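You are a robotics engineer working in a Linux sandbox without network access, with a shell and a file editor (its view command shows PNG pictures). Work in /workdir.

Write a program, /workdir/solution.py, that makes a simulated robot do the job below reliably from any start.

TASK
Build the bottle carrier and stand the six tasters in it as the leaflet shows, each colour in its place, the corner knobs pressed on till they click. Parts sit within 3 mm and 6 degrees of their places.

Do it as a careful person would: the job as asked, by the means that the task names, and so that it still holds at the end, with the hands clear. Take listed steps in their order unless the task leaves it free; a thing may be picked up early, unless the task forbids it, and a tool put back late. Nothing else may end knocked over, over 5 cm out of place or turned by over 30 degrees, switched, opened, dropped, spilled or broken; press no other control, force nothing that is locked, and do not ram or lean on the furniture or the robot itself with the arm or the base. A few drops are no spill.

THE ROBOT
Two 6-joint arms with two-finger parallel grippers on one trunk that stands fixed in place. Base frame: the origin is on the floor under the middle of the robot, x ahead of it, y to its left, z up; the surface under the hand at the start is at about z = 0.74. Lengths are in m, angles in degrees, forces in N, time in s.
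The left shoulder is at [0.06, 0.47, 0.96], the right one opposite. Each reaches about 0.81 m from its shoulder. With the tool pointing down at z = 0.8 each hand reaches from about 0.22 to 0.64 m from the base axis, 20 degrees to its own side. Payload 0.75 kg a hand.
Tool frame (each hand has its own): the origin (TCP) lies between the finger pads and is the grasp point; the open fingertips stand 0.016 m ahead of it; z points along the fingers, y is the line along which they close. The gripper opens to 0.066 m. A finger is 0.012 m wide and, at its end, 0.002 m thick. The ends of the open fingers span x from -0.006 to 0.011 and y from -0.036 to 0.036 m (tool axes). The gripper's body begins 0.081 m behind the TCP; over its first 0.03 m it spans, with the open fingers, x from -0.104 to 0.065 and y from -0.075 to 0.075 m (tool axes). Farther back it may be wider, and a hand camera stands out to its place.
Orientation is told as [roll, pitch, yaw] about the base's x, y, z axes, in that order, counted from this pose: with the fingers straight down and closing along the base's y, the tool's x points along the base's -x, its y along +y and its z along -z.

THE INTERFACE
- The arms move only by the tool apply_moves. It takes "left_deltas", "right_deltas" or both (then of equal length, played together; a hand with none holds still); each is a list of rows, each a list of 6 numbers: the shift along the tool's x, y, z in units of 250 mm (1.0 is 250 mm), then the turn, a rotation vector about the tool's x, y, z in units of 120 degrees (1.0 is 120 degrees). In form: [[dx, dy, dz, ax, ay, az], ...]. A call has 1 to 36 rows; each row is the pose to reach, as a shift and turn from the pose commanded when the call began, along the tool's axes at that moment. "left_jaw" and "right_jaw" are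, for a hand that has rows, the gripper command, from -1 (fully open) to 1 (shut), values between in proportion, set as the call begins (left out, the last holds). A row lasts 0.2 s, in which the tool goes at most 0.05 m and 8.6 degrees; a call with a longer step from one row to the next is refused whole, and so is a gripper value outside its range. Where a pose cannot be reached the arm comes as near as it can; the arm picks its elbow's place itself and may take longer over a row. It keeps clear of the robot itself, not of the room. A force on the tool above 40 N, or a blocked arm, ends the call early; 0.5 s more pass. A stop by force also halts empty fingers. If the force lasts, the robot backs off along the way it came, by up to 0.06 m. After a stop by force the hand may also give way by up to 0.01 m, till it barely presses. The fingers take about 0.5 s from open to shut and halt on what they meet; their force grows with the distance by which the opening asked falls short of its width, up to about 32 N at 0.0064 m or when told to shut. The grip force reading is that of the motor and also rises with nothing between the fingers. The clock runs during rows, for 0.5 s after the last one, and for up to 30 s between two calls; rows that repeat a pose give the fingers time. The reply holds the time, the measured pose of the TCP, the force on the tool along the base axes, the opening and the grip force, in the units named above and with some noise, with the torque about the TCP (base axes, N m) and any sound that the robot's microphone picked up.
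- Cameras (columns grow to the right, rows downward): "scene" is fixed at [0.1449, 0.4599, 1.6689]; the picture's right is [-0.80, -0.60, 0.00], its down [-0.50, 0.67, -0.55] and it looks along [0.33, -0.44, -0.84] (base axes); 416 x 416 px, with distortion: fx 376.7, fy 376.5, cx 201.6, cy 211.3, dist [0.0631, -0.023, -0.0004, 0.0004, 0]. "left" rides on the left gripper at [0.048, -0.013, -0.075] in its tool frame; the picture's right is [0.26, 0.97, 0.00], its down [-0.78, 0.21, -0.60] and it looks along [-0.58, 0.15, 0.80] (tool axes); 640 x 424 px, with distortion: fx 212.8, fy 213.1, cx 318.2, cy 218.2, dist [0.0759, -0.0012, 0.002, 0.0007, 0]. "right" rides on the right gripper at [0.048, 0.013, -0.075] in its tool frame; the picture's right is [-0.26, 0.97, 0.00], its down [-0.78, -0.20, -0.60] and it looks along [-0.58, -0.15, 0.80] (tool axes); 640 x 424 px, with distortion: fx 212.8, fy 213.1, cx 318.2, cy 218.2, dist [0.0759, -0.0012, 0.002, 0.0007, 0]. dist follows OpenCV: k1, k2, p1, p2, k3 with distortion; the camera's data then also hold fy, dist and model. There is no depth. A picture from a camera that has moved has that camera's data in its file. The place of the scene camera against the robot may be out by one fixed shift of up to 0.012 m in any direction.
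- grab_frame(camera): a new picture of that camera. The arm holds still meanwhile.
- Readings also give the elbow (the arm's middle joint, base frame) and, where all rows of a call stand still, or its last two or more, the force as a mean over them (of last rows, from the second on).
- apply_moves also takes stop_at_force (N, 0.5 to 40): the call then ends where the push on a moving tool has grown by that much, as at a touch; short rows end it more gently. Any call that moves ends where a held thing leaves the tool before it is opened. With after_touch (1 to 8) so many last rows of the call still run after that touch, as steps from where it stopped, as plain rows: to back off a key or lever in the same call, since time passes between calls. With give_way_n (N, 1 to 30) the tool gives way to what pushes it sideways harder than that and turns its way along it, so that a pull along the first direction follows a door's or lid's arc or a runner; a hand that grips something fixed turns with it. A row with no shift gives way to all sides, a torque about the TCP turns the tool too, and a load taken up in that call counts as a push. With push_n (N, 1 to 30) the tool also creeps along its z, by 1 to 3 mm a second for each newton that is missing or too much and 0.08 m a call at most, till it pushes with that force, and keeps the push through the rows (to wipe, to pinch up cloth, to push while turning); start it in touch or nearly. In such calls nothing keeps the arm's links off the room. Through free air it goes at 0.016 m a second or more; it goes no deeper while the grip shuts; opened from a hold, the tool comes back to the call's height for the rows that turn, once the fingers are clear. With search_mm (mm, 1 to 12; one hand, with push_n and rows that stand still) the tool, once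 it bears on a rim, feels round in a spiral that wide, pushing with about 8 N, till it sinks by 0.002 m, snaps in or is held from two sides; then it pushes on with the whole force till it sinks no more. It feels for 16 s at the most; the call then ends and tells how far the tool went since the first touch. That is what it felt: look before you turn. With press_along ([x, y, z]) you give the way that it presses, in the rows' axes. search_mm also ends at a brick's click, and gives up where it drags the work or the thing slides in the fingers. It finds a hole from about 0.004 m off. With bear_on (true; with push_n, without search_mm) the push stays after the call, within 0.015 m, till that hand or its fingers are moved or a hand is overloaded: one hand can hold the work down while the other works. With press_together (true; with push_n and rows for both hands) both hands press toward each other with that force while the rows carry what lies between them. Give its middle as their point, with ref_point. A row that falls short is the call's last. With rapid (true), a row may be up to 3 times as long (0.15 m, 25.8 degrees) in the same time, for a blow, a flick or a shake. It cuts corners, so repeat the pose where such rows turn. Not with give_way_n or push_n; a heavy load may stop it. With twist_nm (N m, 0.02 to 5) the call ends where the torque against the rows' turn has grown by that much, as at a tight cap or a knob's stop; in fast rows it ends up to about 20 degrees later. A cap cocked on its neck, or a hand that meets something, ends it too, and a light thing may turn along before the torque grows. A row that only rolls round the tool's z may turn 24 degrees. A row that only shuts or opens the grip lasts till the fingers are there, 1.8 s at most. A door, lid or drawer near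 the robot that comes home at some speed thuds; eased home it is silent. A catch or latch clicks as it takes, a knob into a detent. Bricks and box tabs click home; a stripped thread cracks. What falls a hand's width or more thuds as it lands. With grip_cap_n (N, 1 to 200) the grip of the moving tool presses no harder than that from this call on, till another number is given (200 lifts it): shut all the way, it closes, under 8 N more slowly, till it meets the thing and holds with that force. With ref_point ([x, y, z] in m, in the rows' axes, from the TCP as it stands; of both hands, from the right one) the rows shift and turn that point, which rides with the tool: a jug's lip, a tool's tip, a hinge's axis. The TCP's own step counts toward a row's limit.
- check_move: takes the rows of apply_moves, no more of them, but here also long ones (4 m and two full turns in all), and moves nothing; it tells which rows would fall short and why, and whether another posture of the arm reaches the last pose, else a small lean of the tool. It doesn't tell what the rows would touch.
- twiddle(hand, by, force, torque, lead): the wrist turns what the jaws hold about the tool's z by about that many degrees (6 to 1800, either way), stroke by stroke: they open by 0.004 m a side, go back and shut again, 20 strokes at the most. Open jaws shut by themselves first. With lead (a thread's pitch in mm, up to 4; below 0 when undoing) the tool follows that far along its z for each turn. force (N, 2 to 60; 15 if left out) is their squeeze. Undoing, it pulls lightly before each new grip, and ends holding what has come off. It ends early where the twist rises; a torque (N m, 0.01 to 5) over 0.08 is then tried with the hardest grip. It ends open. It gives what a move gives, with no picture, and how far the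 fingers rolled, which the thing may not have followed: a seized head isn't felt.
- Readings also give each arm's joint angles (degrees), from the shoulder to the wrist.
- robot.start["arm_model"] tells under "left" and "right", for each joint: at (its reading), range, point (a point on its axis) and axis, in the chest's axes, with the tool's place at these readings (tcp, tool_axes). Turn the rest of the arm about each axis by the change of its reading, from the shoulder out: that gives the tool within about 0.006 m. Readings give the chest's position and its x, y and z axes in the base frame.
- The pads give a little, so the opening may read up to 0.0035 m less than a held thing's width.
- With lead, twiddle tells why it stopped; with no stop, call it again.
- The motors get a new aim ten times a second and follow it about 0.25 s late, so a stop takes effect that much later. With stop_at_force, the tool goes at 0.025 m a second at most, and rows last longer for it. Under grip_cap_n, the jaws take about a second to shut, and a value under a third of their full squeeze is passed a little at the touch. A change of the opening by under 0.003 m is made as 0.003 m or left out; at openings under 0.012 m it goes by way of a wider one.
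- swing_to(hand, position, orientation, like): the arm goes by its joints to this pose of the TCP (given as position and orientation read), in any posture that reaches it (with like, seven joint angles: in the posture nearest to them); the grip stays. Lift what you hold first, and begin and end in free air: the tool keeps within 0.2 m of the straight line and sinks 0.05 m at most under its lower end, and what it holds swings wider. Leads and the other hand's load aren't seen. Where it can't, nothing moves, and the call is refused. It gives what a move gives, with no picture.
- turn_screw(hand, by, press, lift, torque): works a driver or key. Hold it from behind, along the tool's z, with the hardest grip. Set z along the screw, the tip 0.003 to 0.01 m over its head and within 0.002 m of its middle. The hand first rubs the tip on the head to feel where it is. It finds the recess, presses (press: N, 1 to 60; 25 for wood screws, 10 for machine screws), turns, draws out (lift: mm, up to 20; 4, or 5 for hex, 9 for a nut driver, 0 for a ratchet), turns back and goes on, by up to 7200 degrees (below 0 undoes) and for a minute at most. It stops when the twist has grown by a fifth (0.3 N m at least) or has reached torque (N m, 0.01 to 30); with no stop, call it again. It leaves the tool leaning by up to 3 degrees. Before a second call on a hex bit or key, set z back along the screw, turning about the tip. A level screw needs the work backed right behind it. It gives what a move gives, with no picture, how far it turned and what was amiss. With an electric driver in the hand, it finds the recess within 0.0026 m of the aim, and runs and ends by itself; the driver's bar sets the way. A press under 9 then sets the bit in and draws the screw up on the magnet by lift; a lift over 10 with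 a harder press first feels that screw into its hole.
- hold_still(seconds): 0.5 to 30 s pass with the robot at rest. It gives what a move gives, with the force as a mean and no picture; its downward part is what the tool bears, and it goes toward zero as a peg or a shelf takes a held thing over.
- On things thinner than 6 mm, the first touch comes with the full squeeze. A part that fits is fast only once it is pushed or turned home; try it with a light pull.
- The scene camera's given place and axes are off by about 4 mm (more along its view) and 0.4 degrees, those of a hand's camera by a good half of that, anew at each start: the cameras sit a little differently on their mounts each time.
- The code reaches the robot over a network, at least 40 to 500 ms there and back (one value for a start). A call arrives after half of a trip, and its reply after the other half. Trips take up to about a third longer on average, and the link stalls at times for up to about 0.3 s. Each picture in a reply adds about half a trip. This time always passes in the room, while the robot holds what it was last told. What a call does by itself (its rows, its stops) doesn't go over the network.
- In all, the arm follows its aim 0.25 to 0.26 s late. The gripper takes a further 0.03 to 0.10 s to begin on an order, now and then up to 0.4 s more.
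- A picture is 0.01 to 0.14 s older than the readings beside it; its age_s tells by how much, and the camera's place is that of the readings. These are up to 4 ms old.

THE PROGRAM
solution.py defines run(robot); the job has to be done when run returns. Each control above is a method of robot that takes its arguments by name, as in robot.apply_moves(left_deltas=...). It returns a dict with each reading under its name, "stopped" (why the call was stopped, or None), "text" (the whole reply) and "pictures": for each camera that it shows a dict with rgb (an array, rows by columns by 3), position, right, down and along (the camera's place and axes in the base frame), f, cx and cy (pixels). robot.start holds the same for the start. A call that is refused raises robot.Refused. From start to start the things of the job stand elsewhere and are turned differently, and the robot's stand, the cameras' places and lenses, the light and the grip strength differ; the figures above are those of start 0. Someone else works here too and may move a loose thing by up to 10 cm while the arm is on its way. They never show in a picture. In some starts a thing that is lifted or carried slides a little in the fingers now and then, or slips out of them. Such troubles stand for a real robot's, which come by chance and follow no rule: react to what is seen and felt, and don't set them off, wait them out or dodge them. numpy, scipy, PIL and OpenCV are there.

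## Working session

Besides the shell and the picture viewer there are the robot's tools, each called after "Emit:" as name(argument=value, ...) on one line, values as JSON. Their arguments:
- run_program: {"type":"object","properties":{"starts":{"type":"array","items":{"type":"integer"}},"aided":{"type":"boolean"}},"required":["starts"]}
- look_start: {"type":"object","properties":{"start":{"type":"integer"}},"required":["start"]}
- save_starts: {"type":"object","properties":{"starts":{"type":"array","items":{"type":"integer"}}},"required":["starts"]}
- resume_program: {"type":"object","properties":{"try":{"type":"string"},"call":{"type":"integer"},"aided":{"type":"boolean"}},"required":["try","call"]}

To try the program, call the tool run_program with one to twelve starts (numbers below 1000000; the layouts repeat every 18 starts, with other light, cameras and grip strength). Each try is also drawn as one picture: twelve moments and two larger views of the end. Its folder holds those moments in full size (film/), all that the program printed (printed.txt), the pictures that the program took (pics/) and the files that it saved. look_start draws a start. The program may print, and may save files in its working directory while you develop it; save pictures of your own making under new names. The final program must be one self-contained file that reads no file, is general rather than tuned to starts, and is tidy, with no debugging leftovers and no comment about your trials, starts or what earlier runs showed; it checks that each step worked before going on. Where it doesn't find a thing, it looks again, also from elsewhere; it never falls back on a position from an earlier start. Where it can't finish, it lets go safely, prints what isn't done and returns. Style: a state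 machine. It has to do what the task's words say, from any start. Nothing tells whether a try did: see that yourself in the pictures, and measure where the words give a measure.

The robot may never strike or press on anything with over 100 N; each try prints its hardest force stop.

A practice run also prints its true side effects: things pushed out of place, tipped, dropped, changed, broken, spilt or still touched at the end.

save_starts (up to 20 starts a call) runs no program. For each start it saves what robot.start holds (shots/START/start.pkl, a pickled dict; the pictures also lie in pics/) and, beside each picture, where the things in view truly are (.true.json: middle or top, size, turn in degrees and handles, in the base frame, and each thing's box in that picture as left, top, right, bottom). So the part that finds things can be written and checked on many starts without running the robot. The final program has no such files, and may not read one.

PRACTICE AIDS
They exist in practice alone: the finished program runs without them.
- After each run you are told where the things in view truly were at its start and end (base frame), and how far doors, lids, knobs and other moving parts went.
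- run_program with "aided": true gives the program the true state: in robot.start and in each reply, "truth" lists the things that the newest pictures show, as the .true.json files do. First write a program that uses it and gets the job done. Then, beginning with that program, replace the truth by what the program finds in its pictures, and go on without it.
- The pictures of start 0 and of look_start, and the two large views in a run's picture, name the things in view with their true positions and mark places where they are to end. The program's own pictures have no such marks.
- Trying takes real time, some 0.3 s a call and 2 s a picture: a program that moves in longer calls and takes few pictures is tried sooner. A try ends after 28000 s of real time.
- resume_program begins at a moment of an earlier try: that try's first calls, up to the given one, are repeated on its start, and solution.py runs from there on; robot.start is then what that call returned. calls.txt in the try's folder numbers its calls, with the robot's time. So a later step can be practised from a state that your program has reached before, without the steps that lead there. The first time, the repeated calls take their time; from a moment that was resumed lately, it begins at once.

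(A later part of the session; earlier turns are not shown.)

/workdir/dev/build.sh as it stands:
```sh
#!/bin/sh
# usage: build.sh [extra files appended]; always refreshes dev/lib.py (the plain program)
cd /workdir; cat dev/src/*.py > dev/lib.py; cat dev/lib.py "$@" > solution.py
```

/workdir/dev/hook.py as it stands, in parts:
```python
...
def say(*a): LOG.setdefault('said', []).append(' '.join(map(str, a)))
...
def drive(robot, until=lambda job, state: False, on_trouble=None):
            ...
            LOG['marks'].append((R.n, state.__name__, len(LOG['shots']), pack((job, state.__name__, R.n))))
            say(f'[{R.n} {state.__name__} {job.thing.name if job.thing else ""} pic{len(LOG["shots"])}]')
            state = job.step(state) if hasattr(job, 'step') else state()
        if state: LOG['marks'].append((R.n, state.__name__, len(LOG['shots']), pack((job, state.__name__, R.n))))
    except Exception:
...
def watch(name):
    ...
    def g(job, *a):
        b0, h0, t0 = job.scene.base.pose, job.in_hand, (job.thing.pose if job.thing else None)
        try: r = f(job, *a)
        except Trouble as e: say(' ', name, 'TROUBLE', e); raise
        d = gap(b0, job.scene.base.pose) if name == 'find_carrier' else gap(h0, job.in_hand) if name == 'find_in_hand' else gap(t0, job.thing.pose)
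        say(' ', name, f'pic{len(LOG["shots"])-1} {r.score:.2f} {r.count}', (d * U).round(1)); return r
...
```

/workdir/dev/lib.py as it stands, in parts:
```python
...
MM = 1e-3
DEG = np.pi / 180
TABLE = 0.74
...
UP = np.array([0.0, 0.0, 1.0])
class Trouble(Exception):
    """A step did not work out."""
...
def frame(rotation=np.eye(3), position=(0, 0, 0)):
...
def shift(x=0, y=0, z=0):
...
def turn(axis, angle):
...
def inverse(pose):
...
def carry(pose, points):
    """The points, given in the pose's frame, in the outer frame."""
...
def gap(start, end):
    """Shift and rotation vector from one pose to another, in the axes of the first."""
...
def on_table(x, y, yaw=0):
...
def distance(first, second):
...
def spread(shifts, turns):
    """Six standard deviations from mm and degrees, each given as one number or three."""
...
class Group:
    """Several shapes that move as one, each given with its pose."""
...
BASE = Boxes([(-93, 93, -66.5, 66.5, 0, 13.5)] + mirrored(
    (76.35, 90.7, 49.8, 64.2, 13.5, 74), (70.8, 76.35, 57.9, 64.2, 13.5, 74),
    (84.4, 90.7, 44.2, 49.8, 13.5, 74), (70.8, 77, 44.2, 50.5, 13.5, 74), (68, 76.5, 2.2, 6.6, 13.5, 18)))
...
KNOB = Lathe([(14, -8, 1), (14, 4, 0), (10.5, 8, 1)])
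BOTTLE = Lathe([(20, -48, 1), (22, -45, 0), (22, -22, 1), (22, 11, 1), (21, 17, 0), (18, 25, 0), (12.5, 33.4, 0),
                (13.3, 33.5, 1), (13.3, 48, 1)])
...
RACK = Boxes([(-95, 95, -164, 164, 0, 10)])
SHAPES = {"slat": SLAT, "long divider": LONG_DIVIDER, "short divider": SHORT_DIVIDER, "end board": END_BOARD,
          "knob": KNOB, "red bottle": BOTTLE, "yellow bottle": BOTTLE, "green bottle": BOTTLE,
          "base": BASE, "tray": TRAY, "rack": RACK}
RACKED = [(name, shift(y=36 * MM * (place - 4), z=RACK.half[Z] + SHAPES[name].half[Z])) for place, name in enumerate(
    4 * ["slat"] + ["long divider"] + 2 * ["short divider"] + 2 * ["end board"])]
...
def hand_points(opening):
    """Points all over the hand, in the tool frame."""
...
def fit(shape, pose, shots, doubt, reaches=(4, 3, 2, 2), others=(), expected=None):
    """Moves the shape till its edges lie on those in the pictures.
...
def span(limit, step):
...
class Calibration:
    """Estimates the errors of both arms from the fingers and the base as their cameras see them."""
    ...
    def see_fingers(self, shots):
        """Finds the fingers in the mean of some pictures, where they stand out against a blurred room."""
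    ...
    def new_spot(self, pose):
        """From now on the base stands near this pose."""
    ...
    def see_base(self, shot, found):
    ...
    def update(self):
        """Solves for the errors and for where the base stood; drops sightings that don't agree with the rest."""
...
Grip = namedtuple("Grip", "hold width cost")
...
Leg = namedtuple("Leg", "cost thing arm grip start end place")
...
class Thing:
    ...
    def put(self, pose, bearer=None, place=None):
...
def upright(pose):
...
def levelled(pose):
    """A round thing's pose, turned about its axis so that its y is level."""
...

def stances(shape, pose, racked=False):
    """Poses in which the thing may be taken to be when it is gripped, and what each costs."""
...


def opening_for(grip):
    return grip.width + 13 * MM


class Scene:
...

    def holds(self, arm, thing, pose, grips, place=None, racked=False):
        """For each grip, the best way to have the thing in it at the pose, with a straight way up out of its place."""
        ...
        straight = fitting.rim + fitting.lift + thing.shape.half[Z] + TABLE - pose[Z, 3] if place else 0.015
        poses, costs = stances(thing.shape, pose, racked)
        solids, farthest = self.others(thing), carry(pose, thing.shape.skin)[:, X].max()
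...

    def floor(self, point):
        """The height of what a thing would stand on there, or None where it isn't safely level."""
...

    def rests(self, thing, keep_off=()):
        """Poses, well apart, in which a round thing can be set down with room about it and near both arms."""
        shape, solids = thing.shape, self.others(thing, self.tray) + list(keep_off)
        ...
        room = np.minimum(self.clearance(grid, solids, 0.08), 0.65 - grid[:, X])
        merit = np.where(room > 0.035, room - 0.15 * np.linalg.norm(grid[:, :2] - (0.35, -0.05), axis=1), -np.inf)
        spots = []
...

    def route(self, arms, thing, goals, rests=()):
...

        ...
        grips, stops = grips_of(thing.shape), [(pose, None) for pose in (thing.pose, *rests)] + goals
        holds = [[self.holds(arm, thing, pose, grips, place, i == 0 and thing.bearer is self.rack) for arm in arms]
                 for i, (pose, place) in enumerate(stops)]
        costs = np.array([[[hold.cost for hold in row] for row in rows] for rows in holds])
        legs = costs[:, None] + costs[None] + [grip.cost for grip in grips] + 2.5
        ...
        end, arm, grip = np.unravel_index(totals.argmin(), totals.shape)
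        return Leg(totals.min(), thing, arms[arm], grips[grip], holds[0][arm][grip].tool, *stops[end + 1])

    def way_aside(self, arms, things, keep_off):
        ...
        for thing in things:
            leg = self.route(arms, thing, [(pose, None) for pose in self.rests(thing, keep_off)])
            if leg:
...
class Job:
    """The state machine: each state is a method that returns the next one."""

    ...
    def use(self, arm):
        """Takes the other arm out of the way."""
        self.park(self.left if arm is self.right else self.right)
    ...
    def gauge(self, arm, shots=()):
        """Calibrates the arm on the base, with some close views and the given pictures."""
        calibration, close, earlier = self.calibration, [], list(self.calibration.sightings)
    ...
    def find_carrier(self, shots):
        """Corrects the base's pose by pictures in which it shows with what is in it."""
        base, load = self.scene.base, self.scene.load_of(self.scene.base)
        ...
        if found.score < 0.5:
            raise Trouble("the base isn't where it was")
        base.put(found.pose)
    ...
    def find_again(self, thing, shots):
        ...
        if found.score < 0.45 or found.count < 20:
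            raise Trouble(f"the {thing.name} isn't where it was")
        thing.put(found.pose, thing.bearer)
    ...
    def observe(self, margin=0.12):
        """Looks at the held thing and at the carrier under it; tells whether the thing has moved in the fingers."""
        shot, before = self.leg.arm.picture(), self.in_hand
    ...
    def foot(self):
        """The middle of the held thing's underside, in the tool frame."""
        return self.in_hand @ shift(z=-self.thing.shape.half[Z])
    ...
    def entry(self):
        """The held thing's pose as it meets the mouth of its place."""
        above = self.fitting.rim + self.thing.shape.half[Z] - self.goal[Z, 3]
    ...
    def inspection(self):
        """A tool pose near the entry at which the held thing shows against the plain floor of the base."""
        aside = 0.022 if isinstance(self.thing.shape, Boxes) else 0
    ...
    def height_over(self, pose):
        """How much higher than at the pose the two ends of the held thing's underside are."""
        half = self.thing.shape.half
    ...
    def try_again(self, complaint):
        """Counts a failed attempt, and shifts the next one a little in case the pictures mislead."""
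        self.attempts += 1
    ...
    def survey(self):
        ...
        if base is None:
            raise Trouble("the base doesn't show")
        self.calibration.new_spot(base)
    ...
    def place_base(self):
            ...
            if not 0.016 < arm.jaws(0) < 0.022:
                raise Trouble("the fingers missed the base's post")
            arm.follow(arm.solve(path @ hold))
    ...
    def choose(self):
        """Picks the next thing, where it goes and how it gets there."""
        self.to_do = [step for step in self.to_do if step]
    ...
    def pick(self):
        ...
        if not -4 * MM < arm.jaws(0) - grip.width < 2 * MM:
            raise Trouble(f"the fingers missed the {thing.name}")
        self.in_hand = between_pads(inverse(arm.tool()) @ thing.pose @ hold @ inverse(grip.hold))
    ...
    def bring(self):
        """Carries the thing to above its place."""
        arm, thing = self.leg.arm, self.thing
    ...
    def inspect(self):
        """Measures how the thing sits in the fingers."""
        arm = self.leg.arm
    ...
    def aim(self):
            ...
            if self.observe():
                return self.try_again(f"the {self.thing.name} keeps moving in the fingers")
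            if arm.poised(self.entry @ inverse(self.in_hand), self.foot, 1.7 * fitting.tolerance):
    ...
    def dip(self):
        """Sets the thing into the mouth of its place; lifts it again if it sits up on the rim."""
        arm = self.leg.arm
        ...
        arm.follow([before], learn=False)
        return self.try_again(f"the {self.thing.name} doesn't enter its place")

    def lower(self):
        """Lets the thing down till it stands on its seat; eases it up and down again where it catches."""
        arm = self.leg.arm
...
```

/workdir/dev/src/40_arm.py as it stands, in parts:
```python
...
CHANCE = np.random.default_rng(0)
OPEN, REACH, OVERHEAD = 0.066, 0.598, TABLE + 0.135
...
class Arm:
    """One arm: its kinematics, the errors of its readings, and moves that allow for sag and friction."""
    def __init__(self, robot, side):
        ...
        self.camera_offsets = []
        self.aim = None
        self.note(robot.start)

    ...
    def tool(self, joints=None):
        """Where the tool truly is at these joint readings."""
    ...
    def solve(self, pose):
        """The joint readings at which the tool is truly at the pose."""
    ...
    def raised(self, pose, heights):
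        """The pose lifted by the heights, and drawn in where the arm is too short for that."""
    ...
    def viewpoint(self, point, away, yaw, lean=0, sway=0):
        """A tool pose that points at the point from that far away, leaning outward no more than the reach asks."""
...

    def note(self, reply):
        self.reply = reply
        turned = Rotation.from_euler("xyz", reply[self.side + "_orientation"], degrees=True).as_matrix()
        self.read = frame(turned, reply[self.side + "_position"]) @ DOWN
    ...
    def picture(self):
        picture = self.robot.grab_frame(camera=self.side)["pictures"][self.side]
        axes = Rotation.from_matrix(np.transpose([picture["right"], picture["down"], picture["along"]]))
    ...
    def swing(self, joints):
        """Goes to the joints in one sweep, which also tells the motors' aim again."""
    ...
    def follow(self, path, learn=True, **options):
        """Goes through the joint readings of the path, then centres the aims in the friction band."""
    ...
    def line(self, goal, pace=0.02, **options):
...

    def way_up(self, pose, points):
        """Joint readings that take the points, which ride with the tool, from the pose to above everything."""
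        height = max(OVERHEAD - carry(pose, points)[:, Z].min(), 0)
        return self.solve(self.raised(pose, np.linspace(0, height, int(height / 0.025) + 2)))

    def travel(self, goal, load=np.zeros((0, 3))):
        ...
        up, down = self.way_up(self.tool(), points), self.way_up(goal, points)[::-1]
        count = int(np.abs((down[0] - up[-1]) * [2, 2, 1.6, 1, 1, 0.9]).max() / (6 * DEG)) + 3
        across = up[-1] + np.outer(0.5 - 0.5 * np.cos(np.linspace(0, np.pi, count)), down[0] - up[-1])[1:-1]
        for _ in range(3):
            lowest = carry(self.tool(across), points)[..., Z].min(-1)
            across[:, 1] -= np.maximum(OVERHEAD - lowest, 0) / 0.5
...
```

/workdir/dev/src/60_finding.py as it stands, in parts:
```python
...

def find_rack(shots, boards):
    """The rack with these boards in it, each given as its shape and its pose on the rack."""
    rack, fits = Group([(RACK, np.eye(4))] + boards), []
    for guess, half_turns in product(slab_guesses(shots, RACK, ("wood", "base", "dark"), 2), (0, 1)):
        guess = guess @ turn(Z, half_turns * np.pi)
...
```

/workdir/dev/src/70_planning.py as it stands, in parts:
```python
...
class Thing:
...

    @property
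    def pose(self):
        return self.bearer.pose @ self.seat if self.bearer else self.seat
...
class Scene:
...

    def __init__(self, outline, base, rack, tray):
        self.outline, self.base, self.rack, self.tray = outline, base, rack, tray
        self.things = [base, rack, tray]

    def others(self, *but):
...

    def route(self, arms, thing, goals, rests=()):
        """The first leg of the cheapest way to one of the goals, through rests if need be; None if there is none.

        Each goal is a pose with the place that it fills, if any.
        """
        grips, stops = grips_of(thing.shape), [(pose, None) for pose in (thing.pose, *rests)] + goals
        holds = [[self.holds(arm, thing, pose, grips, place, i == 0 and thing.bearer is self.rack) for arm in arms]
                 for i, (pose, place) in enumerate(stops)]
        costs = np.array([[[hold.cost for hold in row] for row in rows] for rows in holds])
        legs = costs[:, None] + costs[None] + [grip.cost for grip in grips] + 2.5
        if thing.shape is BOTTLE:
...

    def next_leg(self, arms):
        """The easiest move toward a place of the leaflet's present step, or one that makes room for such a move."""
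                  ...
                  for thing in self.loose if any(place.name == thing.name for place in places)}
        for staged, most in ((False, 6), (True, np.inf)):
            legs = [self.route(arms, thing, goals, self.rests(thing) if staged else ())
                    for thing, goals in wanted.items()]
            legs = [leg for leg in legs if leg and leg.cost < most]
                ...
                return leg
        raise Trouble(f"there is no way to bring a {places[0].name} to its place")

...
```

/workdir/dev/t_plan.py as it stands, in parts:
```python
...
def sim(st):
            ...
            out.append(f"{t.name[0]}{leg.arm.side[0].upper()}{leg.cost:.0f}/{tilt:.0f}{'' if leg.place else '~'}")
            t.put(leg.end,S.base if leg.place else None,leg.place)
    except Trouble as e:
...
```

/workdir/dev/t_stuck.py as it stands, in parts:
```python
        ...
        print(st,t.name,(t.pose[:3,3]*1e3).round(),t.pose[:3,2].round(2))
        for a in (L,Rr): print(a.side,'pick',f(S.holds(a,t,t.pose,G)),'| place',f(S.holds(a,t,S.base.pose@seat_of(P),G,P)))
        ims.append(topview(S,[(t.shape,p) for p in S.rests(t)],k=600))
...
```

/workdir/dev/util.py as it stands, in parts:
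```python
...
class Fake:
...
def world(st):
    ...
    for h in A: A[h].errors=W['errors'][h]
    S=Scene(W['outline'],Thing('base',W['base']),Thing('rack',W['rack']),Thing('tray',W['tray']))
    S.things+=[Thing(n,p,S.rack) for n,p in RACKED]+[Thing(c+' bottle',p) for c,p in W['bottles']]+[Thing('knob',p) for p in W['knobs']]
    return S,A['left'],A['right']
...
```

View /workdir/v/a.png

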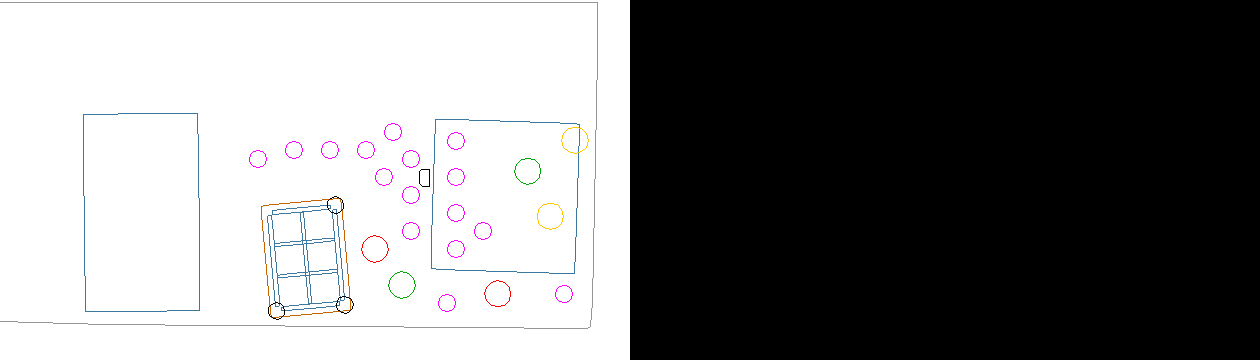

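```bash
cd /workdir; python - <<'E'
p='dev/src/70_planning.py'; s=open(p).read()
a=s.index("def stances"); b=s.index("def opening_for")
s=s[:a]+'''def stances(shape, pose, leaning):
    """Poses in which the thing may be taken to be when it is gripped, and what each costs.

    With leaning, a board may be pushed over a little in the rack, and a knob may be let go aslant to drop flat.
    """
    if isinstance(shape, Boxes):
        leans = span(12 * DEG * leaning, 2 * DEG)
        poses = pose @ shift(z=-shape.half[Z]) @ turn(X, leans) @ shift(z=shape.half[Z])
        return np.vstack([poses, poses @ turn(Z, np.pi)]), np.tile((leans / (3 * DEG)) ** 2, 2)
    if upright(pose):
        leans = np.repeat(span(30 * DEG * leaning, 30 * DEG), 24)
        yaws = np.arange(len(leans)) * 15 * DEG
        rise = shape.half[X] * np.abs(np.sin(leans)) + shape.half[Z] * (np.cos(leans) - 1)
        return frame(position=pose[:3, 3]) @ shift(z=rise) @ turn(Z, yaws) @ turn(Y, leans), 3.0 * (leans != 0)
    angles = span(20 * DEG, 10 * DEG)
    return levelled(pose) @ turn(Z, np.r_[angles, angles + np.pi]), np.tile((angles / (10 * DEG)) ** 2, 2)


'''+s[b:]
s=s.replace("place=None, racked=False):","place, leaning):").replace("stances(thing.shape, pose, racked)","stances(thing.shape, pose, leaning)")
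s=s.replace('''        holds = [[self.holds(arm, thing, pose, grips, place, i == 0 and thing.bearer is self.rack) for arm in arms]
                 for i, (pose, place) in enumerate(stops)]
''','''        leaning = [thing.bearer is self.rack] + [thing.shape is KNOB and not place for _, place in stops[1:]]
        holds = [[self.holds(arm, thing, pose, grips, place, lean) for arm in arms]
                 for (pose, place), lean in zip(stops, leaning)]
''')
s=s.replace('''        return Leg(totals.min(), thing, arms[arm], grips[grip], holds[0][arm][grip].tool, *stops[end + 1])
''','''        start, finish = (holds[i][arm][grip].tool @ inverse(grips[grip].hold) for i in (0, end + 1))
        return Leg(totals.min(), thing, arms[arm], grips[grip], start, finish, stops[end + 1][1])
''')
s=s.replace('''    def rests(self, thing, keep_off=()):
        """Poses, well apart, in which a round thing can be set down with room about it and near both arms."""''','''    def rests(self, thing, near=(0.35, -0.05), keep_off=()):
        """Poses, well apart and near a point, in which a round thing can be set down with room about it."""''')
s=s.replace("grid[:, :2] - (0.35, -0.05), axis=1)","grid[:, :2] - near, axis=1)").replace("self.rests(thing, keep_off)","self.rests(thing, (0.45, -0.4), keep_off)")
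open(p,'w').write(s)
p='dev/t_plan.py'; s=open(p).read()
s=s.replace("t.put(leg.end,S.base if leg.place else None,leg.place)","t.put(leg.end if t.shape is not KNOB or leg.place else frame(position=[*leg.end[:2,3],S.floor(leg.end[:3,3])+.008]),S.base if leg.place else None,leg.place)")
open(p,'w').write(s)
E
sed -i 's/t.pose,G))/t.pose,G,None,False))/; s/,G,P)))/,G,P,False)))/' dev/t_stuck.py
dev/build.sh; cat dev/hook.py >> dev/lib.py; cd dev; OMP_NUM_THREADS=1 python t_plan.py | sed 's/eL3\/0 eL3\/0 sL3\/0 sL3\/0 sL3\/0 sL3\/0 lL3\/0 sL4\/0 sL4\/0/B/'
```

```text
0 38s [360.  40.]-0 B kR3/0 kR3/8 kR4/24 kR9/48~ kL3/8 rR3/8 yR3/16 gR4/24 gR2/0 yR2/0 rR3/8
1 57s [360.  40.]4 B kR2/0 kR3/8 kR4/8 gR2/0~ kR6/32 rR3/8 yR3/16 gR4/24 gR2/0 rL3/8 yR15/129~ yR8/48~ yR3/0
2 23s [360.  40.]-178 B kR2/0 kR3/8 kR3/8 kR6/32 rR3/8 yR3/16 gR4/24 gR2/0 yR2/0 rR3/8
4 40s [360.  40.]68 B kR2/0 kR2/0 kR4/24 kR5/24 gR2/0 yR3/8 rR4/24 yR3/8 gR4/24 rR14/120~ rR8/48~ rR2/0
5 44s [420.  80.]6 eL3/0 eL5/12 sL3/0 sL3/0 sL3/0 sL3/0 lL3/0 sL4/0 sL4/0 kR2/0 kR4/24 kR5/24 kR7/24~ kL4/16 rR4/24 yR5/32 gR5/0~ gL3/8 gR4/16 yR4/24 rR5/32
6 24s [360.  50.]62 B kR2/0 kR2/0 kR5/32 kR5/32 gR2/0 yR3/8 rR4/24 rR2/0 yR3/8 gL3/16
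7 29s [400.  30.]-3 eL3/6 eL7/12 sL3/0 sL3/6 sL3/0 sL3/6 lL3/0 sL4/0 sL4/0 kR2/0 kR3/8 kR3/16 kR6/32 rR3/8 yR3/16 gR4/24 yR3/8 rR3/16 gR3/16
8 117s aside:gre3 [360.  40.]3 B kR2/0 kR4/24 kR8/48~ kR3/8 kR15/72~ kR6/32 rR3/8 yR3/16 gR4/24 rR3/8 gR8/48~ gR2/0 yR12/111~ yR8/48~ yR3/0
9 75s [400. 100.]-1 B kR2/0 kL3/8 kL4/0 kR4/24 rR5/24 gR5/0~ gL3/8 yR6/32 gR3/16 rR7/40 yR9/48~ yL3/8
10 89s [370.  50.]-175 B kR2/0 kR3/16 kR10/72~ kR3/8 rR3/8~ kR7/0~ kL4/16 rR3/8 yR3/16 gR4/24 gR2/0 yR3/8 rR3/16
11 60s [380.  80.]90 eL3/0 eL6/6 sL3/0 sL3/0 sL3/0 sL3/0 lL3/0 sL4/0 sL4/0 kR2/0 kR3/8 kR6/32 gR2/0~ kR8/24~ kL5/16 gR3/8 yR4/24 rR6/0~ rL3/16 yR3/16 rR3/16 gR5/32
13 78s [360.  50.]6 B kR2/0 kR3/8 kR3/8 kR6/32 rR3/8 yR3/16 gR4/24 gR2/0 yR12/111~ yR9/48~ yR3/8 rR16/111~ rR9/48~ rR3/16
14 79s [360.  40.]60 B kR2/0 kR2/0 kR5/24 kR5/32 gR2/0 yR3/8 rR9/48~ rL3/16 yR3/8 rR11/84~ rR2/0 gR13/111~ gR9/48~ gL3/16
15 49s [360.  50.]-9 B kR2/0 kR3/0 kR3/16 kR8/0~ kL4/8 rR3/16 yR3/16 gR4/24 gR2/0 rR3/8 yR10/57~ yR3/8
16 37s [350.  40.]68 B kR2/0 kR2/0 kR4/24 kR6/24 gR2/0 yR3/8 rR4/24 rR2/0 yR3/8 gR4/16
17 73s [360.  50.]1 B kR2/0 kR3/8 kR5/32 yR3/8~ rR2/0~ kR6/32 rR3/8 yR3/16 gR4/24 gR2/0 yR3/0 rR9/48~ rR3/8
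```

```bash
cd /workdir; python - <<'E'
p='dev/src/40_arm.py'; s=open(p).read()
s=s.replace('''        self.aim = None
        self.note''','''        self.aim, self.clicked = None, False
        self.note''')
s=s.replace('''    def note(self, reply):
        self.reply = reply
''','''    def listen(self, reply):
        sounds = [line for line in reply.get("text", "").splitlines() if line.startswith("heard")]
        self.clicked |= any("snap" in sound or "click" in sound for sound in sounds)
        return reply

    def note(self, reply):
        self.reply = self.listen(reply)
''')
s=s.replace('self.robot.grab_frame(camera=self.side)["pictures"]','self.listen(self.robot.grab_frame(camera=self.side))["pictures"]')
open(p,'w').write(s)

p='dev/src/70_planning.py'; s=open(p).read()
s=s.replace('''    def __init__(self, outline, base, rack, tray):
        self.outline, self.base, self.rack, self.tray = outline, base, rack, tray
        self.things = [base, rack, tray]
''','''    def __init__(self):
        self.base, self.rack, self.tray = self.things = [Thing(name, None) for name in ("base", "rack", "tray")]
        self.things += [Thing(name, seat, self.rack) for name, seat in RACKED]
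        self.outline = None
''')
s=s.replace('''    @property
    def loose(self):''','''    def laden(self, bearer):
        """The bearer with all that is on it, as one shape."""
        return Group([(bearer.shape, np.eye(4))] + [(thing.shape, thing.seat) for thing in self.load_of(bearer)])

    @property
    def loose(self):''')
s=s.replace('''    def route(self, arms, thing, goals, rests=()):
        """The first leg of the cheapest way to one of the goals, through rests if need be; None if there is none.

        Each goal is a pose with the place that it fills, if any.
        """
        grips, stops = grips_of(thing.shape), [(pose, None) for pose in (thing.pose, *rests)] + goals
''','''    def route(self, arms, thing, goals, rests=(), held=None):
        """The first leg of the cheapest way to one of the goals, through rests if need be; None if there is none.

        Each goal is a pose with the place that it fills, if any; held is the grip in which the first arm has the thing.
        """
        grips = [held] * bool(held) + grips_of(thing.shape)
        stops = [(pose, None) for pose in (thing.pose, *rests)] + goals
''')
s=s.replace('''        legs = costs[:, None] + costs[None]''','''        if held:
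            costs[0], costs[0, 0, 0], holds[0][0][0] = np.inf, 0, Hold(0, arms[0].tool())
        legs = costs[:, None] + costs[None]''')
a=s.index("    def next_leg"); b=s.index("        for staged, most")
s=s[:a]+'''    def goals_for(self, thing):
        """Where the thing may go in the leaflet's present step."""
        return [(self.base.pose @ seat_of(place), place) for place in self.vacant
                if place.step == self.vacant[0].step and place.name == thing.name]

    def next_leg(self, arms):
        """The easiest move toward a place of the leaflet's present step, or one that makes room for such a move."""
        wanted = [thing for thing in self.loose if self.goals_for(thing)]
'''+s[b:]
s=s.replace('''self.route(arms, thing, goals, self.rests(thing) if staged else ())
                    for thing, goals in wanted.items()]''','''self.route(arms, thing, self.goals_for(thing), self.rests(thing) if staged else ())
                    for thing in wanted]''')
s=s.replace("{places[0].name}","{self.vacant[0].name}")
open(p,'w').write(s)

p='dev/src/60_finding.py'; s=open(p).read()
s=s.replace('''def find_rack(shots, boards):
    """The rack with these boards in it, each given as its shape and its pose on the rack."""
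    rack, fits = Group([(RACK, np.eye(4))] + boards), []
''','''def find_rack(shots, rack):
    """The rack, given as one shape with the boards in it."""
    fits = []
''')
open(p,'w').write(s)

p='dev/util.py'; s=open(p).read()
s=s.replace('''    S=Scene(W['outline'],Thing('base',W['base']),Thing('rack',W['rack']),Thing('tray',W['tray']))
    S.things+=[Thing(n,p,S.rack) for n,p in RACKED]+''','''    S=Scene(); S.outline=W['outline']; S.base.put(W['base']); S.rack.put(W['rack']); S.tray.put(W['tray'])
    S.things+=''')
open(p,'w').write(s)
E
cat > dev/src/80_job.py <<'E'


# ---------------------------------------------------------------- the job

# Points of the table to look at, as (x, y, yaw of the hand in degrees).
SURVEY = {"left": [(0.35, 0.33, 0), (0.56, 0.33, 0), (0.48, 0.36, -90), (0.50, 0.14, -90), (0.55, 0.10, -10),
                   (0.34, 0.10, -10)],
          "right": [(0.31, -0.32, 0), (0.47, -0.32, 0), (0.62, -0.32, 0), (0.56, -0.37, 90), (0.38, -0.37, 70),
                    (0.47, -0.20, 90), (0.56, -0.06, 100), (0.61, -0.14, 10), (0.46, -0.10, 10), (0.31, -0.10, 10),
                    (0.40, -0.12, -80)]}
# Views of the base that exercise the wrist, as (distance, yaw from outward, lean, sway), the last three in degrees.
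GAUGING = [(0.20, 0, 0, 0), (0.16, 75, 0, 15), (0.17, 145, 10, 0), (0.14, 20, 30, -15), (0.16, -75, 0, -15),
           (0.14, -130, 10, 10)]
# Slanting views, which show how high a part sits.
CHECKING = [(0.13, 30, 25, -25), (0.13, -30, 25, 25)]
MOST_TROUBLES, MOST_LEGS = 14, 70


class Job:
    """The state machine: each state is a method that returns the next one."""

    def __init__(self, robot):
        self.left, self.right = self.arms = [Arm(robot, "left"), Arm(robot, "right")]
        self.calibration, self.scene = Calibration(self.arms), Scene()
        self.views, self.surveys, self.drags, self.legs, self.troubles = {}, 0, 0, 0, 0
        self.base_placed = False
        self.leg = self.goal = self.offset = self.in_hand = self.attempts = None

    def step(self, state):
        try:
            return state()
        except Exception as trouble:
            print(f"{state.__name__}: {trouble}")
            self.troubles += 1
            if state == self.finish:
                return None
            return self.recover if self.troubles < MOST_TROUBLES else self.finish

    # ---- looking

    def park(self, arm):
        if distance(arm.tool(), arm.parking) > 0.02:
            arm.travel(arm.parking)

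    def use(self, arm):
        """Takes the other arm out of the way."""
        self.park(self.left if arm is self.right else self.right)
        return arm

    def pictures(self, arm, poses):
        """Pictures from those of the tool poses that are in reach and above everything."""
        shots = []
        for pose in poses:
            if pose is not None and carry(pose, hand_points(OPEN))[:, Z].min() > OVERHEAD - 0.02:
                self.use(arm).travel(pose)
                shots.append(arm.picture())
        return shots

    def look_round(self, arm, point, views):
        outward = np.arctan2(*(point - arm.shoulder)[1::-1])
        return self.pictures(arm, [arm.viewpoint(point, away, outward + yaw * DEG, lean * DEG, sway * DEG)
                                   for away, yaw, lean, sway in views])

    def gauge(self, arm, shots=()):
        """Calibrates the arm on the base, with some close views and the given pictures."""
        calibration, earlier = self.calibration, list(self.calibration.sightings)
        close = self.look_round(arm, calibration.base[:3, 3] + 0.03 * UP, GAUGING)
        for shot in close:
            found = fit_base_loosely(shot, [calibration.base, *slab_guesses([shot], BASE, ("base",), 1)])
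            if found.score > 0.75 and found.count > 150:
                calibration.see_base(shot, found)
                calibration.update()
        calibration.sightings = list(earlier)
        for shot in [*close, *shots]:
            found = fit(BASE, calibration.base, [shot], spread(4, 1), (5, 3, 2, 2))
            if found.score > 0.75 and found.count > 150:
                calibration.see_base(shot, found)
        calibration.update()
        self.scene.base.put(calibration.base)
        if len(calibration.sightings) < len(earlier) + 2:
            raise Trouble(f"the {arm.side} camera doesn't show the base clearly")
        return close

    def find_carrier(self, shots):
        """Corrects the base's pose by pictures in which it shows with what is in it."""
        scene, base = self.scene, self.scene.base
        others = scene.others(base, *scene.load_of(base), self.thing if self.holding else None)
        if self.holding:
            others.append((self.thing.shape, shots[-1].tool @ self.in_hand))
        found = refit(scene.laden(base), base.pose, shots, spread((8, 8, 0.7), (0.2, 0.2, 3)), others, 0.65)
        if found.score < 0.5:
            raise Trouble("the base isn't where it was")
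        base.put(found.pose)
        return found

    def find_again(self, thing, shots):
        """Corrects the pose of a thing that should be about where it was."""
        scene, doubt = self.scene, spread(6, (3, 3, 0.01))
        if thing.bearer is scene.rack:
            scene.rack.put(refit(scene.laden(scene.rack), scene.rack.pose, shots, spread((8, 8, 1), (0.3, 0.3, 2))).pose)
            doubt = spread((3, 0.7, 0.4), (2, 0.3, 0.7))
        elif thing.bearer is scene.base:
            doubt = spread(2, (2, 2, 2 if isinstance(thing.shape, Boxes) else 0.01))
        found = refit(thing.shape, thing.pose, shots, doubt, scene.others(thing), 0.6)
        if found.score < 0.45 or found.count < 20:
            raise Trouble(f"the {thing.name} isn't where it was")
        thing.put(found.pose, thing.bearer, thing.place)
        return found

    def find_in_hand(self, shot, margin):
        found = fit_held(self.thing.shape, self.in_hand, shot, self.scene.others(self.thing), margin)
        self.in_hand = found.pose
        return found

    def observe(self, margin=0.12):
        """Looks at the held thing and at the carrier under it; tells whether the thing has moved in the fingers."""
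        shot, before = self.arm.picture(), self.in_hand
        self.find_carrier([shot])
        self.find_in_hand(shot, margin)
        ends = np.array([[-1, 0, -1], [1, 0, -1]]) * self.thing.shape.half
        return np.linalg.norm(carry(self.in_hand, ends) - carry(before, ends), axis=1).max() > 2.5 * MM

    # ---- the thing being moved, and its place

    @property
    def thing(self):
        return self.leg.thing

    @property
    def arm(self):
        return self.leg.arm

    @property
    def holding(self):
        return self.in_hand is not None

    @property
    def fitting(self):
        return fitting_of(self.thing.shape)

    @property
    def foot(self):
        """The middle of the held thing's underside, in the tool frame."""
        return self.in_hand @ shift(z=-self.thing.shape.half[Z])

    @property
    def entry(self):
        """The held thing's pose as it meets the mouth of its place."""
        above = self.fitting.rim + self.thing.shape.half[Z] - self.goal[Z, 3]
        return self.scene.base.pose @ self.goal @ shift(z=above) @ self.offset

    @property
    def inspection(self):
        """A tool pose near the entry at which the held thing shows against the plain floor of the base."""
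        aside = 0.022 if isinstance(self.thing.shape, Boxes) else 0
        return self.arm.raised(self.entry @ shift(aside) @ inverse(self.in_hand), self.fitting.lift + 8 * MM)

    def height_over(self, pose):
        """How much higher than at the pose the two ends of the held thing's underside are."""
        half = self.thing.shape.half
        ends = np.array([[-half[X], 0, -half[Z]], [half[X], 0, -half[Z]]])
        return carry(inverse(pose) @ self.arm.tool() @ self.in_hand, ends)[:, Z] + half[Z]

    def follow_leg(self, leg):
        self.leg, self.legs = leg, self.legs + 1
        self.goal = inverse(self.scene.base.pose) @ leg.end
        self.attempts, self.offset = 0, np.eye(4)

    def try_again(self, complaint):
        """Counts a failed attempt, and shifts the next one a little in case the pictures mislead."""
        self.attempts += 1
        if self.attempts > 10:
            raise Trouble(complaint)
        self.offset = shift(*CHANCE.uniform(-1, 1, 2) * min(self.attempts - 1, 4) * 0.3 * MM)
        return self.inspect

    def let_go(self):
        self.arm.jaws(opening_for(self.leg.grip))
        self.in_hand = None

    def withdraw(self, arm):
        """Lifts the empty hand clear of everything and opens it."""
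        arm.follow(arm.way_up(arm.tool(), hand_points(arm.opening), 0.012), learn=False)
        arm.jaws(OPEN)

    # ---- states: getting ready

    def start(self):
        for arm in self.arms:
            arm.swing(arm.solve(arm.parking))
        return self.survey

    def survey(self):
        """Takes pictures of the whole table, from other places each time."""
        for arm in self.arms:
            spots = SURVEY[arm.side] + CHANCE.uniform(-1, 1, (len(SURVEY[arm.side]), 3)) * (0.03, 0.03, 30) * bool(self.surveys)
            self.views[arm] = self.pictures(arm, [arm.viewpoint(np.array([x, y, TABLE]), 0.25, yaw * DEG)
                                                  for x, y, yaw in spots])
        self.surveys += 1
        return self.take_stock if self.scene.load_of(self.scene.base) else self.calibrate

    def calibrate(self):
        """Finds the bare base, and lets both arms learn their errors on it."""
        calibration, shots = self.calibration, self.views[self.left]
        for arm in self.arms:
            if arm not in calibration.fingers:
                calibration.see_fingers(self.views[arm])
        base = find_base(shots)
        for guess in slab_guesses(shots, BASE, ("base",)):
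            if base is None:
                base = find_base(self.look_round(self.left, guess[:3, 3], GAUGING[::3]))
        if base is None:
            raise Trouble("the base doesn't show")
        calibration.new_spot(base)
        for arm in self.arms:
            self.views[arm] += self.gauge(arm, self.views[arm])
        self.base_placed = False
        return self.take_stock

    def take_stock(self):
        """Finds all the things in the pictures of the last survey."""
        scene, left, right = self.scene, self.views[self.left], self.views[self.right]
        scene.outline = table_outline(left + right)
        rack = find_rack(left, scene.laden(scene.rack))
        tray = find_tray(right, [(RACK, rack.pose), (BASE, scene.base.pose)])
        for thing, found in ((scene.rack, rack), (scene.tray, tray)):
            if found.score > 0.55:
                thing.put(found.pose)
            elif thing.pose is None:
                raise Trouble(f"the {thing.name} doesn't show")
        if scene.load_of(scene.base):
            self.find_carrier(self.look_round(self.left, scene.base.pose[:3, 3] + 0.04 * UP, GAUGING[:2]))
        scene.things = [thing for thing in scene.things if thing.place or isinstance(thing.shape, Boxes)]
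        bottles, knobs = (sum(SHAPES[place.name] is shape for place in scene.vacant) for shape in (BOTTLE, KNOB))
        for bottle in find_bottles(right, scene.others(), bottles):
            scene.things.append(Thing(colour_of(bottle.pose, right)[0] + " bottle", bottle.pose))
        scene.things += [Thing("knob", knob.pose) for knob in find_knobs(right, scene.others(), scene.outline, knobs)]
        if sorted(thing.name for thing in scene.loose) != sorted(place.name for place in scene.vacant):
            raise Trouble("some parts don't show")
        return self.choose

    def place_base(self):
        """Draws the base by a post to where both arms can work on it; first takes things out of its way."""
        scene = self.scene
        path, blocking = scene.base_path(self.left, self.right)
        leg = scene.way_aside(self.arms, blocking, [(BASE, pose) for pose in path[::3]])
        if leg:
            self.follow_leg(leg)
            return self.pick
        if len(path) == 1 or self.drags > 3:
            if (scene.base.pose[:3, 3] - self.right.shoulder) @ scene.base.pose[:3, Y] < 0:
                scene.base.put(scene.base.pose @ turn(Z, np.pi))
            self.base_placed = True
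            return self.choose
        arm, hold = scene.drag_hold(self.arms, path)
        self.use(arm).jaws(DRAG_OPENING)
        arm.travel(shift(z=0.035) @ scene.base.pose @ hold)
        self.find_carrier([arm.picture()])
        arm.line(scene.base.pose @ hold, pace=0.01)
        if not 0.016 < arm.jaws(0) < 0.022:
            raise Trouble("the fingers missed the base's post")
        self.drags += 1
        arm.follow(arm.solve(path @ hold))
        self.calibration.new_spot(arm.tool() @ inverse(hold))
        arm.jaws(DRAG_OPENING)
        self.withdraw(arm)
        for arm in self.arms[::-1]:
            self.gauge(arm)
        return self.place_base

    # ---- states: moving one thing

    def choose(self):
        """Picks the next thing, where it goes and how it gets there."""
        if not self.scene.vacant or self.legs > MOST_LEGS:
            return self.finish
        if not self.base_placed:
            return self.place_base
        self.follow_leg(self.scene.next_leg(self.arms))
        return self.pick

    def pick(self):
        arm, thing, grip = self.use(self.arm), self.thing, self.leg.grip
        hold = inverse(thing.pose) @ self.leg.start @ grip.hold
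        arm.jaws(opening_for(grip))
        arm.travel(arm.raised(thing.pose @ hold, 0.07))
        shots = [arm.picture()]
        self.find_again(thing, shots)
        arm.line(arm.raised(thing.pose @ hold, 0.028))
        shots.append(arm.picture())
        self.find_again(thing, shots)
        if thing.shape is BOTTLE and colour_of(thing.pose, shots)[0] not in thing.name:
            raise Trouble(f"this is no {thing.name}")
        arm.settle(thing.pose @ hold, 1.2 * MM)
        if not -4 * MM < arm.jaws(0) - grip.width < 2 * MM:
            raise Trouble(f"the fingers missed the {thing.name}")
        self.in_hand = between_pads(inverse(arm.tool()) @ thing.pose @ hold @ inverse(grip.hold))
        arm.clicked = False
        thing.put(thing.pose)
        arm.line(arm.raised(arm.tool(), 0.02), pace=0.01)
        return self.bring if self.leg.place else self.set_down

    def set_down(self):
        """Sets the thing down on a free spot."""
        arm, thing, end = self.arm, self.thing, self.leg.end
        arm.travel(arm.raised(end @ inverse(self.in_hand), 0.025), carry(self.in_hand, thing.shape.skin))
        self.find_in_hand(arm.picture(), 0.03)
        arm.line(shift(z=-1.5 * MM) @ end @ inverse(self.in_hand), pace=0.005, learn=False)
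        self.let_go()
        thing.put(on_table(*end[:2, 3]) @ shift(z=self.scene.floor(end[:3, 3]) - TABLE + KNOB.half[Z])
                  if thing.shape is KNOB else end)
        self.withdraw(arm)
        self.find_again(thing, [arm.picture()])
        return self.choose

    def bring(self):
        """Carries the thing to above its place."""
        self.arm.travel(self.inspection, carry(self.in_hand, self.thing.shape.skin))
        return self.inspect

    def inspect(self):
        """Measures how the thing sits in the fingers."""
        arm = self.arm
        if distance(arm.tool(), self.inspection) > 6 * MM:
            arm.line(shift(z=self.inspection[Z, 3] - arm.tool()[Z, 3]) @ arm.tool(), learn=False)
            arm.line(self.inspection)
        self.observe(-1)
        return self.aim

    def aim(self):
        arm, fitting = self.arm, self.fitting
        for _ in range(4):
            arm.take_aim(self.entry @ inverse(self.in_hand), self.foot, fitting.tolerance, fitting.lift)
            if self.observe():
                return self.try_again(f"the {self.thing.name} keeps moving in the fingers")
            if arm.poised(self.entry @ inverse(self.in_hand), self.foot, 1.7 * fitting.tolerance):
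                break
        return self.dip

    def dip(self):
        """Sets the thing into the mouth of its place; lifts it again if it sits up on the rim."""
        arm = self.arm
        before = arm.joints
        arm.dip(self.height_over(self.entry).mean() + 10 * MM, self.foot)
        self.observe()
        if self.height_over(self.entry).max() < -3 * MM:
            return self.lower
        arm.follow([before], learn=False)
        return self.try_again(f"the {self.thing.name} doesn't enter its place")

    def lower(self):
        """Lets the thing down till it stands on its seat; eases it up and down again where it catches."""
        arm, proud = self.arm, 2 * MM * (self.thing.shape is KNOB)
        for _ in range(4):
            goal = self.scene.base.pose @ self.goal
            for beyond in (1.5 * MM, 3.5 * MM):
                arm.line(shift(z=-beyond) @ goal @ inverse(self.in_hand), pace=0.004, learn=False)
                if self.height_over(goal).mean() < proud + 0.3 * MM:
                    break
            self.observe(0.2)
            if self.height_over(goal).mean() < proud + 2 * MM:
                break
            arm.line(shift(z=self.height_over(goal).mean() + 6 * MM) @ goal @ inverse(self.in_hand), learn=False)
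            self.observe(0.2)
        self.let_go()
        self.thing.put(self.scene.base.pose @ self.goal, self.scene.base, self.leg.place)
        return self.press if self.thing.shape is KNOB else self.check

    def press(self):
        """Presses the knob with the shut fingertips, harder and harder till it clicks."""
        arm, knob = self.arm, self.thing
        tip = shift((4.75 - 3 * np.sign(arm.tool()[Z, X]) * (abs(arm.tool()[Z, X]) > 0.1)) * MM, 0, 15.5 * MM)
        for _ in range(3):
            if arm.clicked:
                break
            arm.line(shift(z=knob.pose[Z, 3] + 0.018 - (arm.tool() @ tip)[Z, 3]) @ arm.tool(), pace=0.01, learn=False)
            arm.jaws(0)
            self.find_carrier([arm.picture()])
            touch = frame(arm.tool()[:3, :3], knob.pose[:3, 3] + 0.009 * UP) @ inverse(tip)
            arm.settle(shift(z=5 * MM) @ touch, 1.5 * MM)
            arm.line(shift(z=-1.5 * MM) @ touch, pace=0.004, learn=False)
            joints = arm.joints
            for force in range(10, 31, 4):
                arm.press(joints, -force * UP, tip)
                if arm.clicked or distance(arm.tool() @ tip, touch @ tip) > 9 * MM:
                    break
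            arm.press(joints, 0 * UP, tip)
        if not arm.clicked:
            print("a knob didn't click")
        return self.check

    def check(self):
        """Looks whether the thing sits where it belongs; if not, it counts as loose again."""
        arm, thing, base = self.arm, self.thing, self.scene.base
        self.withdraw(arm)
        shots = self.look_round(arm, thing.pose[:3, 3], CHECKING)
        self.find_carrier(shots)
        self.find_again(thing, shots)
        miss = gap(self.goal, thing.seat)
        thing.put(base.pose @ self.goal, base, thing.place)
        return self.choose

    # ---- states: after trouble, and at the end

    def recover(self):
        return None

    def finish(self):
        for arm in self.arms:
            self.park(arm)
        for place in self.scene.vacant:
            print(f"not done: the {place.name} of step {place.step}")
        return None


def run(robot):
    job = Job(robot)
    state = job.start
    while state:
        state = job.step(state)
E
python - <<'E'
p='/workdir/dev/src/40_arm.py'; s=open(p).read()
s=s.replace("def way_up(self, pose, points):","def way_up(self, pose, points, pace=0.025):").replace("int(height / 0.025) + 2","int(height / pace) + 2")
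open(p,'w').write(s)
E
```

```text
(no output)
```

```bash
cd /workdir; python - <<'E'
p='dev/src/40_arm.py'; s=open(p).read()
a=s.index("    def way_up"); b=s.index("        count = int(np.abs((down[0]")
s=s[:a]+'''    @property
    def points(self):
        """Points all over the hand and what it holds, in the tool frame."""
        return np.vstack([hand_points(OPEN), *self.load])

    def way_up(self, pose, pace=0.025):
        """Joint readings that take the hand from the pose to above everything."""
        height = max(OVERHEAD - carry(pose, self.points)[:, Z].min(), 0)
        return self.solve(self.raised(pose, np.linspace(0, height, int(height / pace) + 2)))

    def travel(self, goal):
        """Goes up, over everything and down to the goal."""
        up, down = self.way_up(self.tool()), self.way_up(goal)[::-1]
'''+s[b:]
s=s.replace("carry(self.tool(across), points)","carry(self.tool(across), self.points)")
s=s.replace("self.aim, self.clicked = None, False","self.aim, self.load, self.clicked = None, [], False")
open(p,'w').write(s)
p='dev/src/80_job.py'; s=open(p).read()
s=s.replace("carry(pose, hand_points(OPEN))[:, Z].min() > OVERHEAD","carry(pose, arm.points)[:, Z].min() > OVERHEAD")
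s=s.replace(", carry(self.in_hand, thing.shape.skin))",")").replace(", carry(self.in_hand, self.thing.shape.skin))",")")
s=s.replace("        arm.clicked = False\n","        arm.load, arm.clicked = [carry(self.in_hand, thing.shape.skin)], False\n")
s=s.replace('''        self.arm.jaws(opening_for(self.leg.grip))
        self.in_hand = None
''','''        self.in_hand, self.arm.load = None, []
        self.arm.jaws(opening_for(self.leg.grip))
''')
s=s.replace("arm.way_up(arm.tool(), hand_points(arm.opening), 0.012)","arm.way_up(arm.tool(), 0.012)")
s=s.replace('''        if not -4 * MM < arm.jaws(0) - grip.width < 2 * MM:
''','''        if not self.grasp():
''')
s=s.replace('''    def let_go(self):''','''    def grasp(self):
        """Shuts the fingers, and tells whether the thing is between them."""
        return max(self.leg.grip.width - 4 * MM, 1.5 * MM) < self.arm.jaws(0) < self.leg.grip.width + 2 * MM

    def let_go(self):''')
s=s.replace('''        miss = gap(self.goal, thing.seat)
        thing.put(base.pose @ self.goal, base, thing.place)
''','''        miss = gap(self.goal, thing.seat)
        if np.linalg.norm(miss[:3]) < 3.5 * MM and np.linalg.norm(miss[3:]) < 5 * DEG or arm.clicked:
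            thing.put(base.pose @ self.goal, base, thing.place)
        else:
            thing.put(thing.pose)
''')
s=s.replace('''    def recover(self):
        return None
''','''    def recover(self):
        """Gets the hands clear; goes on with a thing that is still held, or else looks at everything anew."""
        if self.holding and not self.grasp():
            self.let_go()
        if self.holding:
            return self.reroute
        for arm in self.arms:
            arm.jaws(min(arm.opening + 10 * MM, OPEN))
            self.withdraw(arm)
        return self.survey

    def reroute(self):
        """Plans anew for the held thing, as it now sits in the fingers."""
        arm, thing, scene = self.arm, self.thing, self.scene
        arm.follow(arm.way_up(arm.tool(), 0.012), learn=False)
        shots = self.look_round(arm, scene.base.pose[:3, 3] + 0.04 * UP, GAUGING[:1])
        self.find_in_hand(shots[0], 0.03)
        self.find_carrier(shots)
        thing.put(arm.tool() @ self.in_hand)
        rests = scene.rests(thing)
        goals = self.base_placed and scene.goals_for(thing) or [(pose, None) for pose in rests]
        leg = scene.route(sorted(self.arms, key=lambda other: other is not arm), thing, goals, rests,
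                          Grip(inverse(self.in_hand), self.leg.grip.width, 0))
        if leg is None:
            raise Trouble(f"there is no way on with the {thing.name}")
        self.follow_leg(leg._replace(start=self.leg.start))
        return self.bring if leg.place else self.set_down
''')
open(p,'w').write(s)
p='dev/hook.py'; s=open(p).read()
s=s.replace('''{job.thing.name if job.thing else ""}''','''{job.thing.name + " " + job.arm.side[0] if job.leg else ""}''')
s=s.replace("(job.thing.pose if job.thing else None)","(job.thing.pose if job.leg else None)")
s=s.replace('''state = job.step(state) if hasattr(job, 'step') else state()
''','''def traced_state(state=state):
                try: return state()
                except Trouble as e: say('TROUBLE', state.__name__, e); raise
                except Exception: say('ERROR', traceback.format_exc()[-700:]); raise
            traced_state.__name__ = state.__name__
            was = state.__name__; state = job.step(traced_state)
            if was == 'finish': break
''')
s=s.replace("        except Trouble as e: say(' ', name, 'TROUBLE', e); raise\n","        except Trouble as e: raise\n")
s+='''
_listen = Arm.listen
def listen(a, r):
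    for l in r.get('text', '').splitlines():
        if l.startswith('heard'): say('  SOUND', l)
    return _listen(a, r)
Arm.listen = listen
_press = Arm.press
def press(a, q, f, p):
    _press(a, q, f, p); say('  press', -f[2], a.reply[a.side + '_wrist_force'], ((a.tool() @ p - a.tool(q) @ p)[:3, 3] * 1e3).round(1))
Arm.press = press
'''
open(p,'w').write(s)
E
cat > dev/x_all.py <<'E'
def run(robot):
    drive(robot, lambda job, state: job.troubles > 3)
E
python dev/mk.py dev/x_all.py
```

```text
(no output)
```

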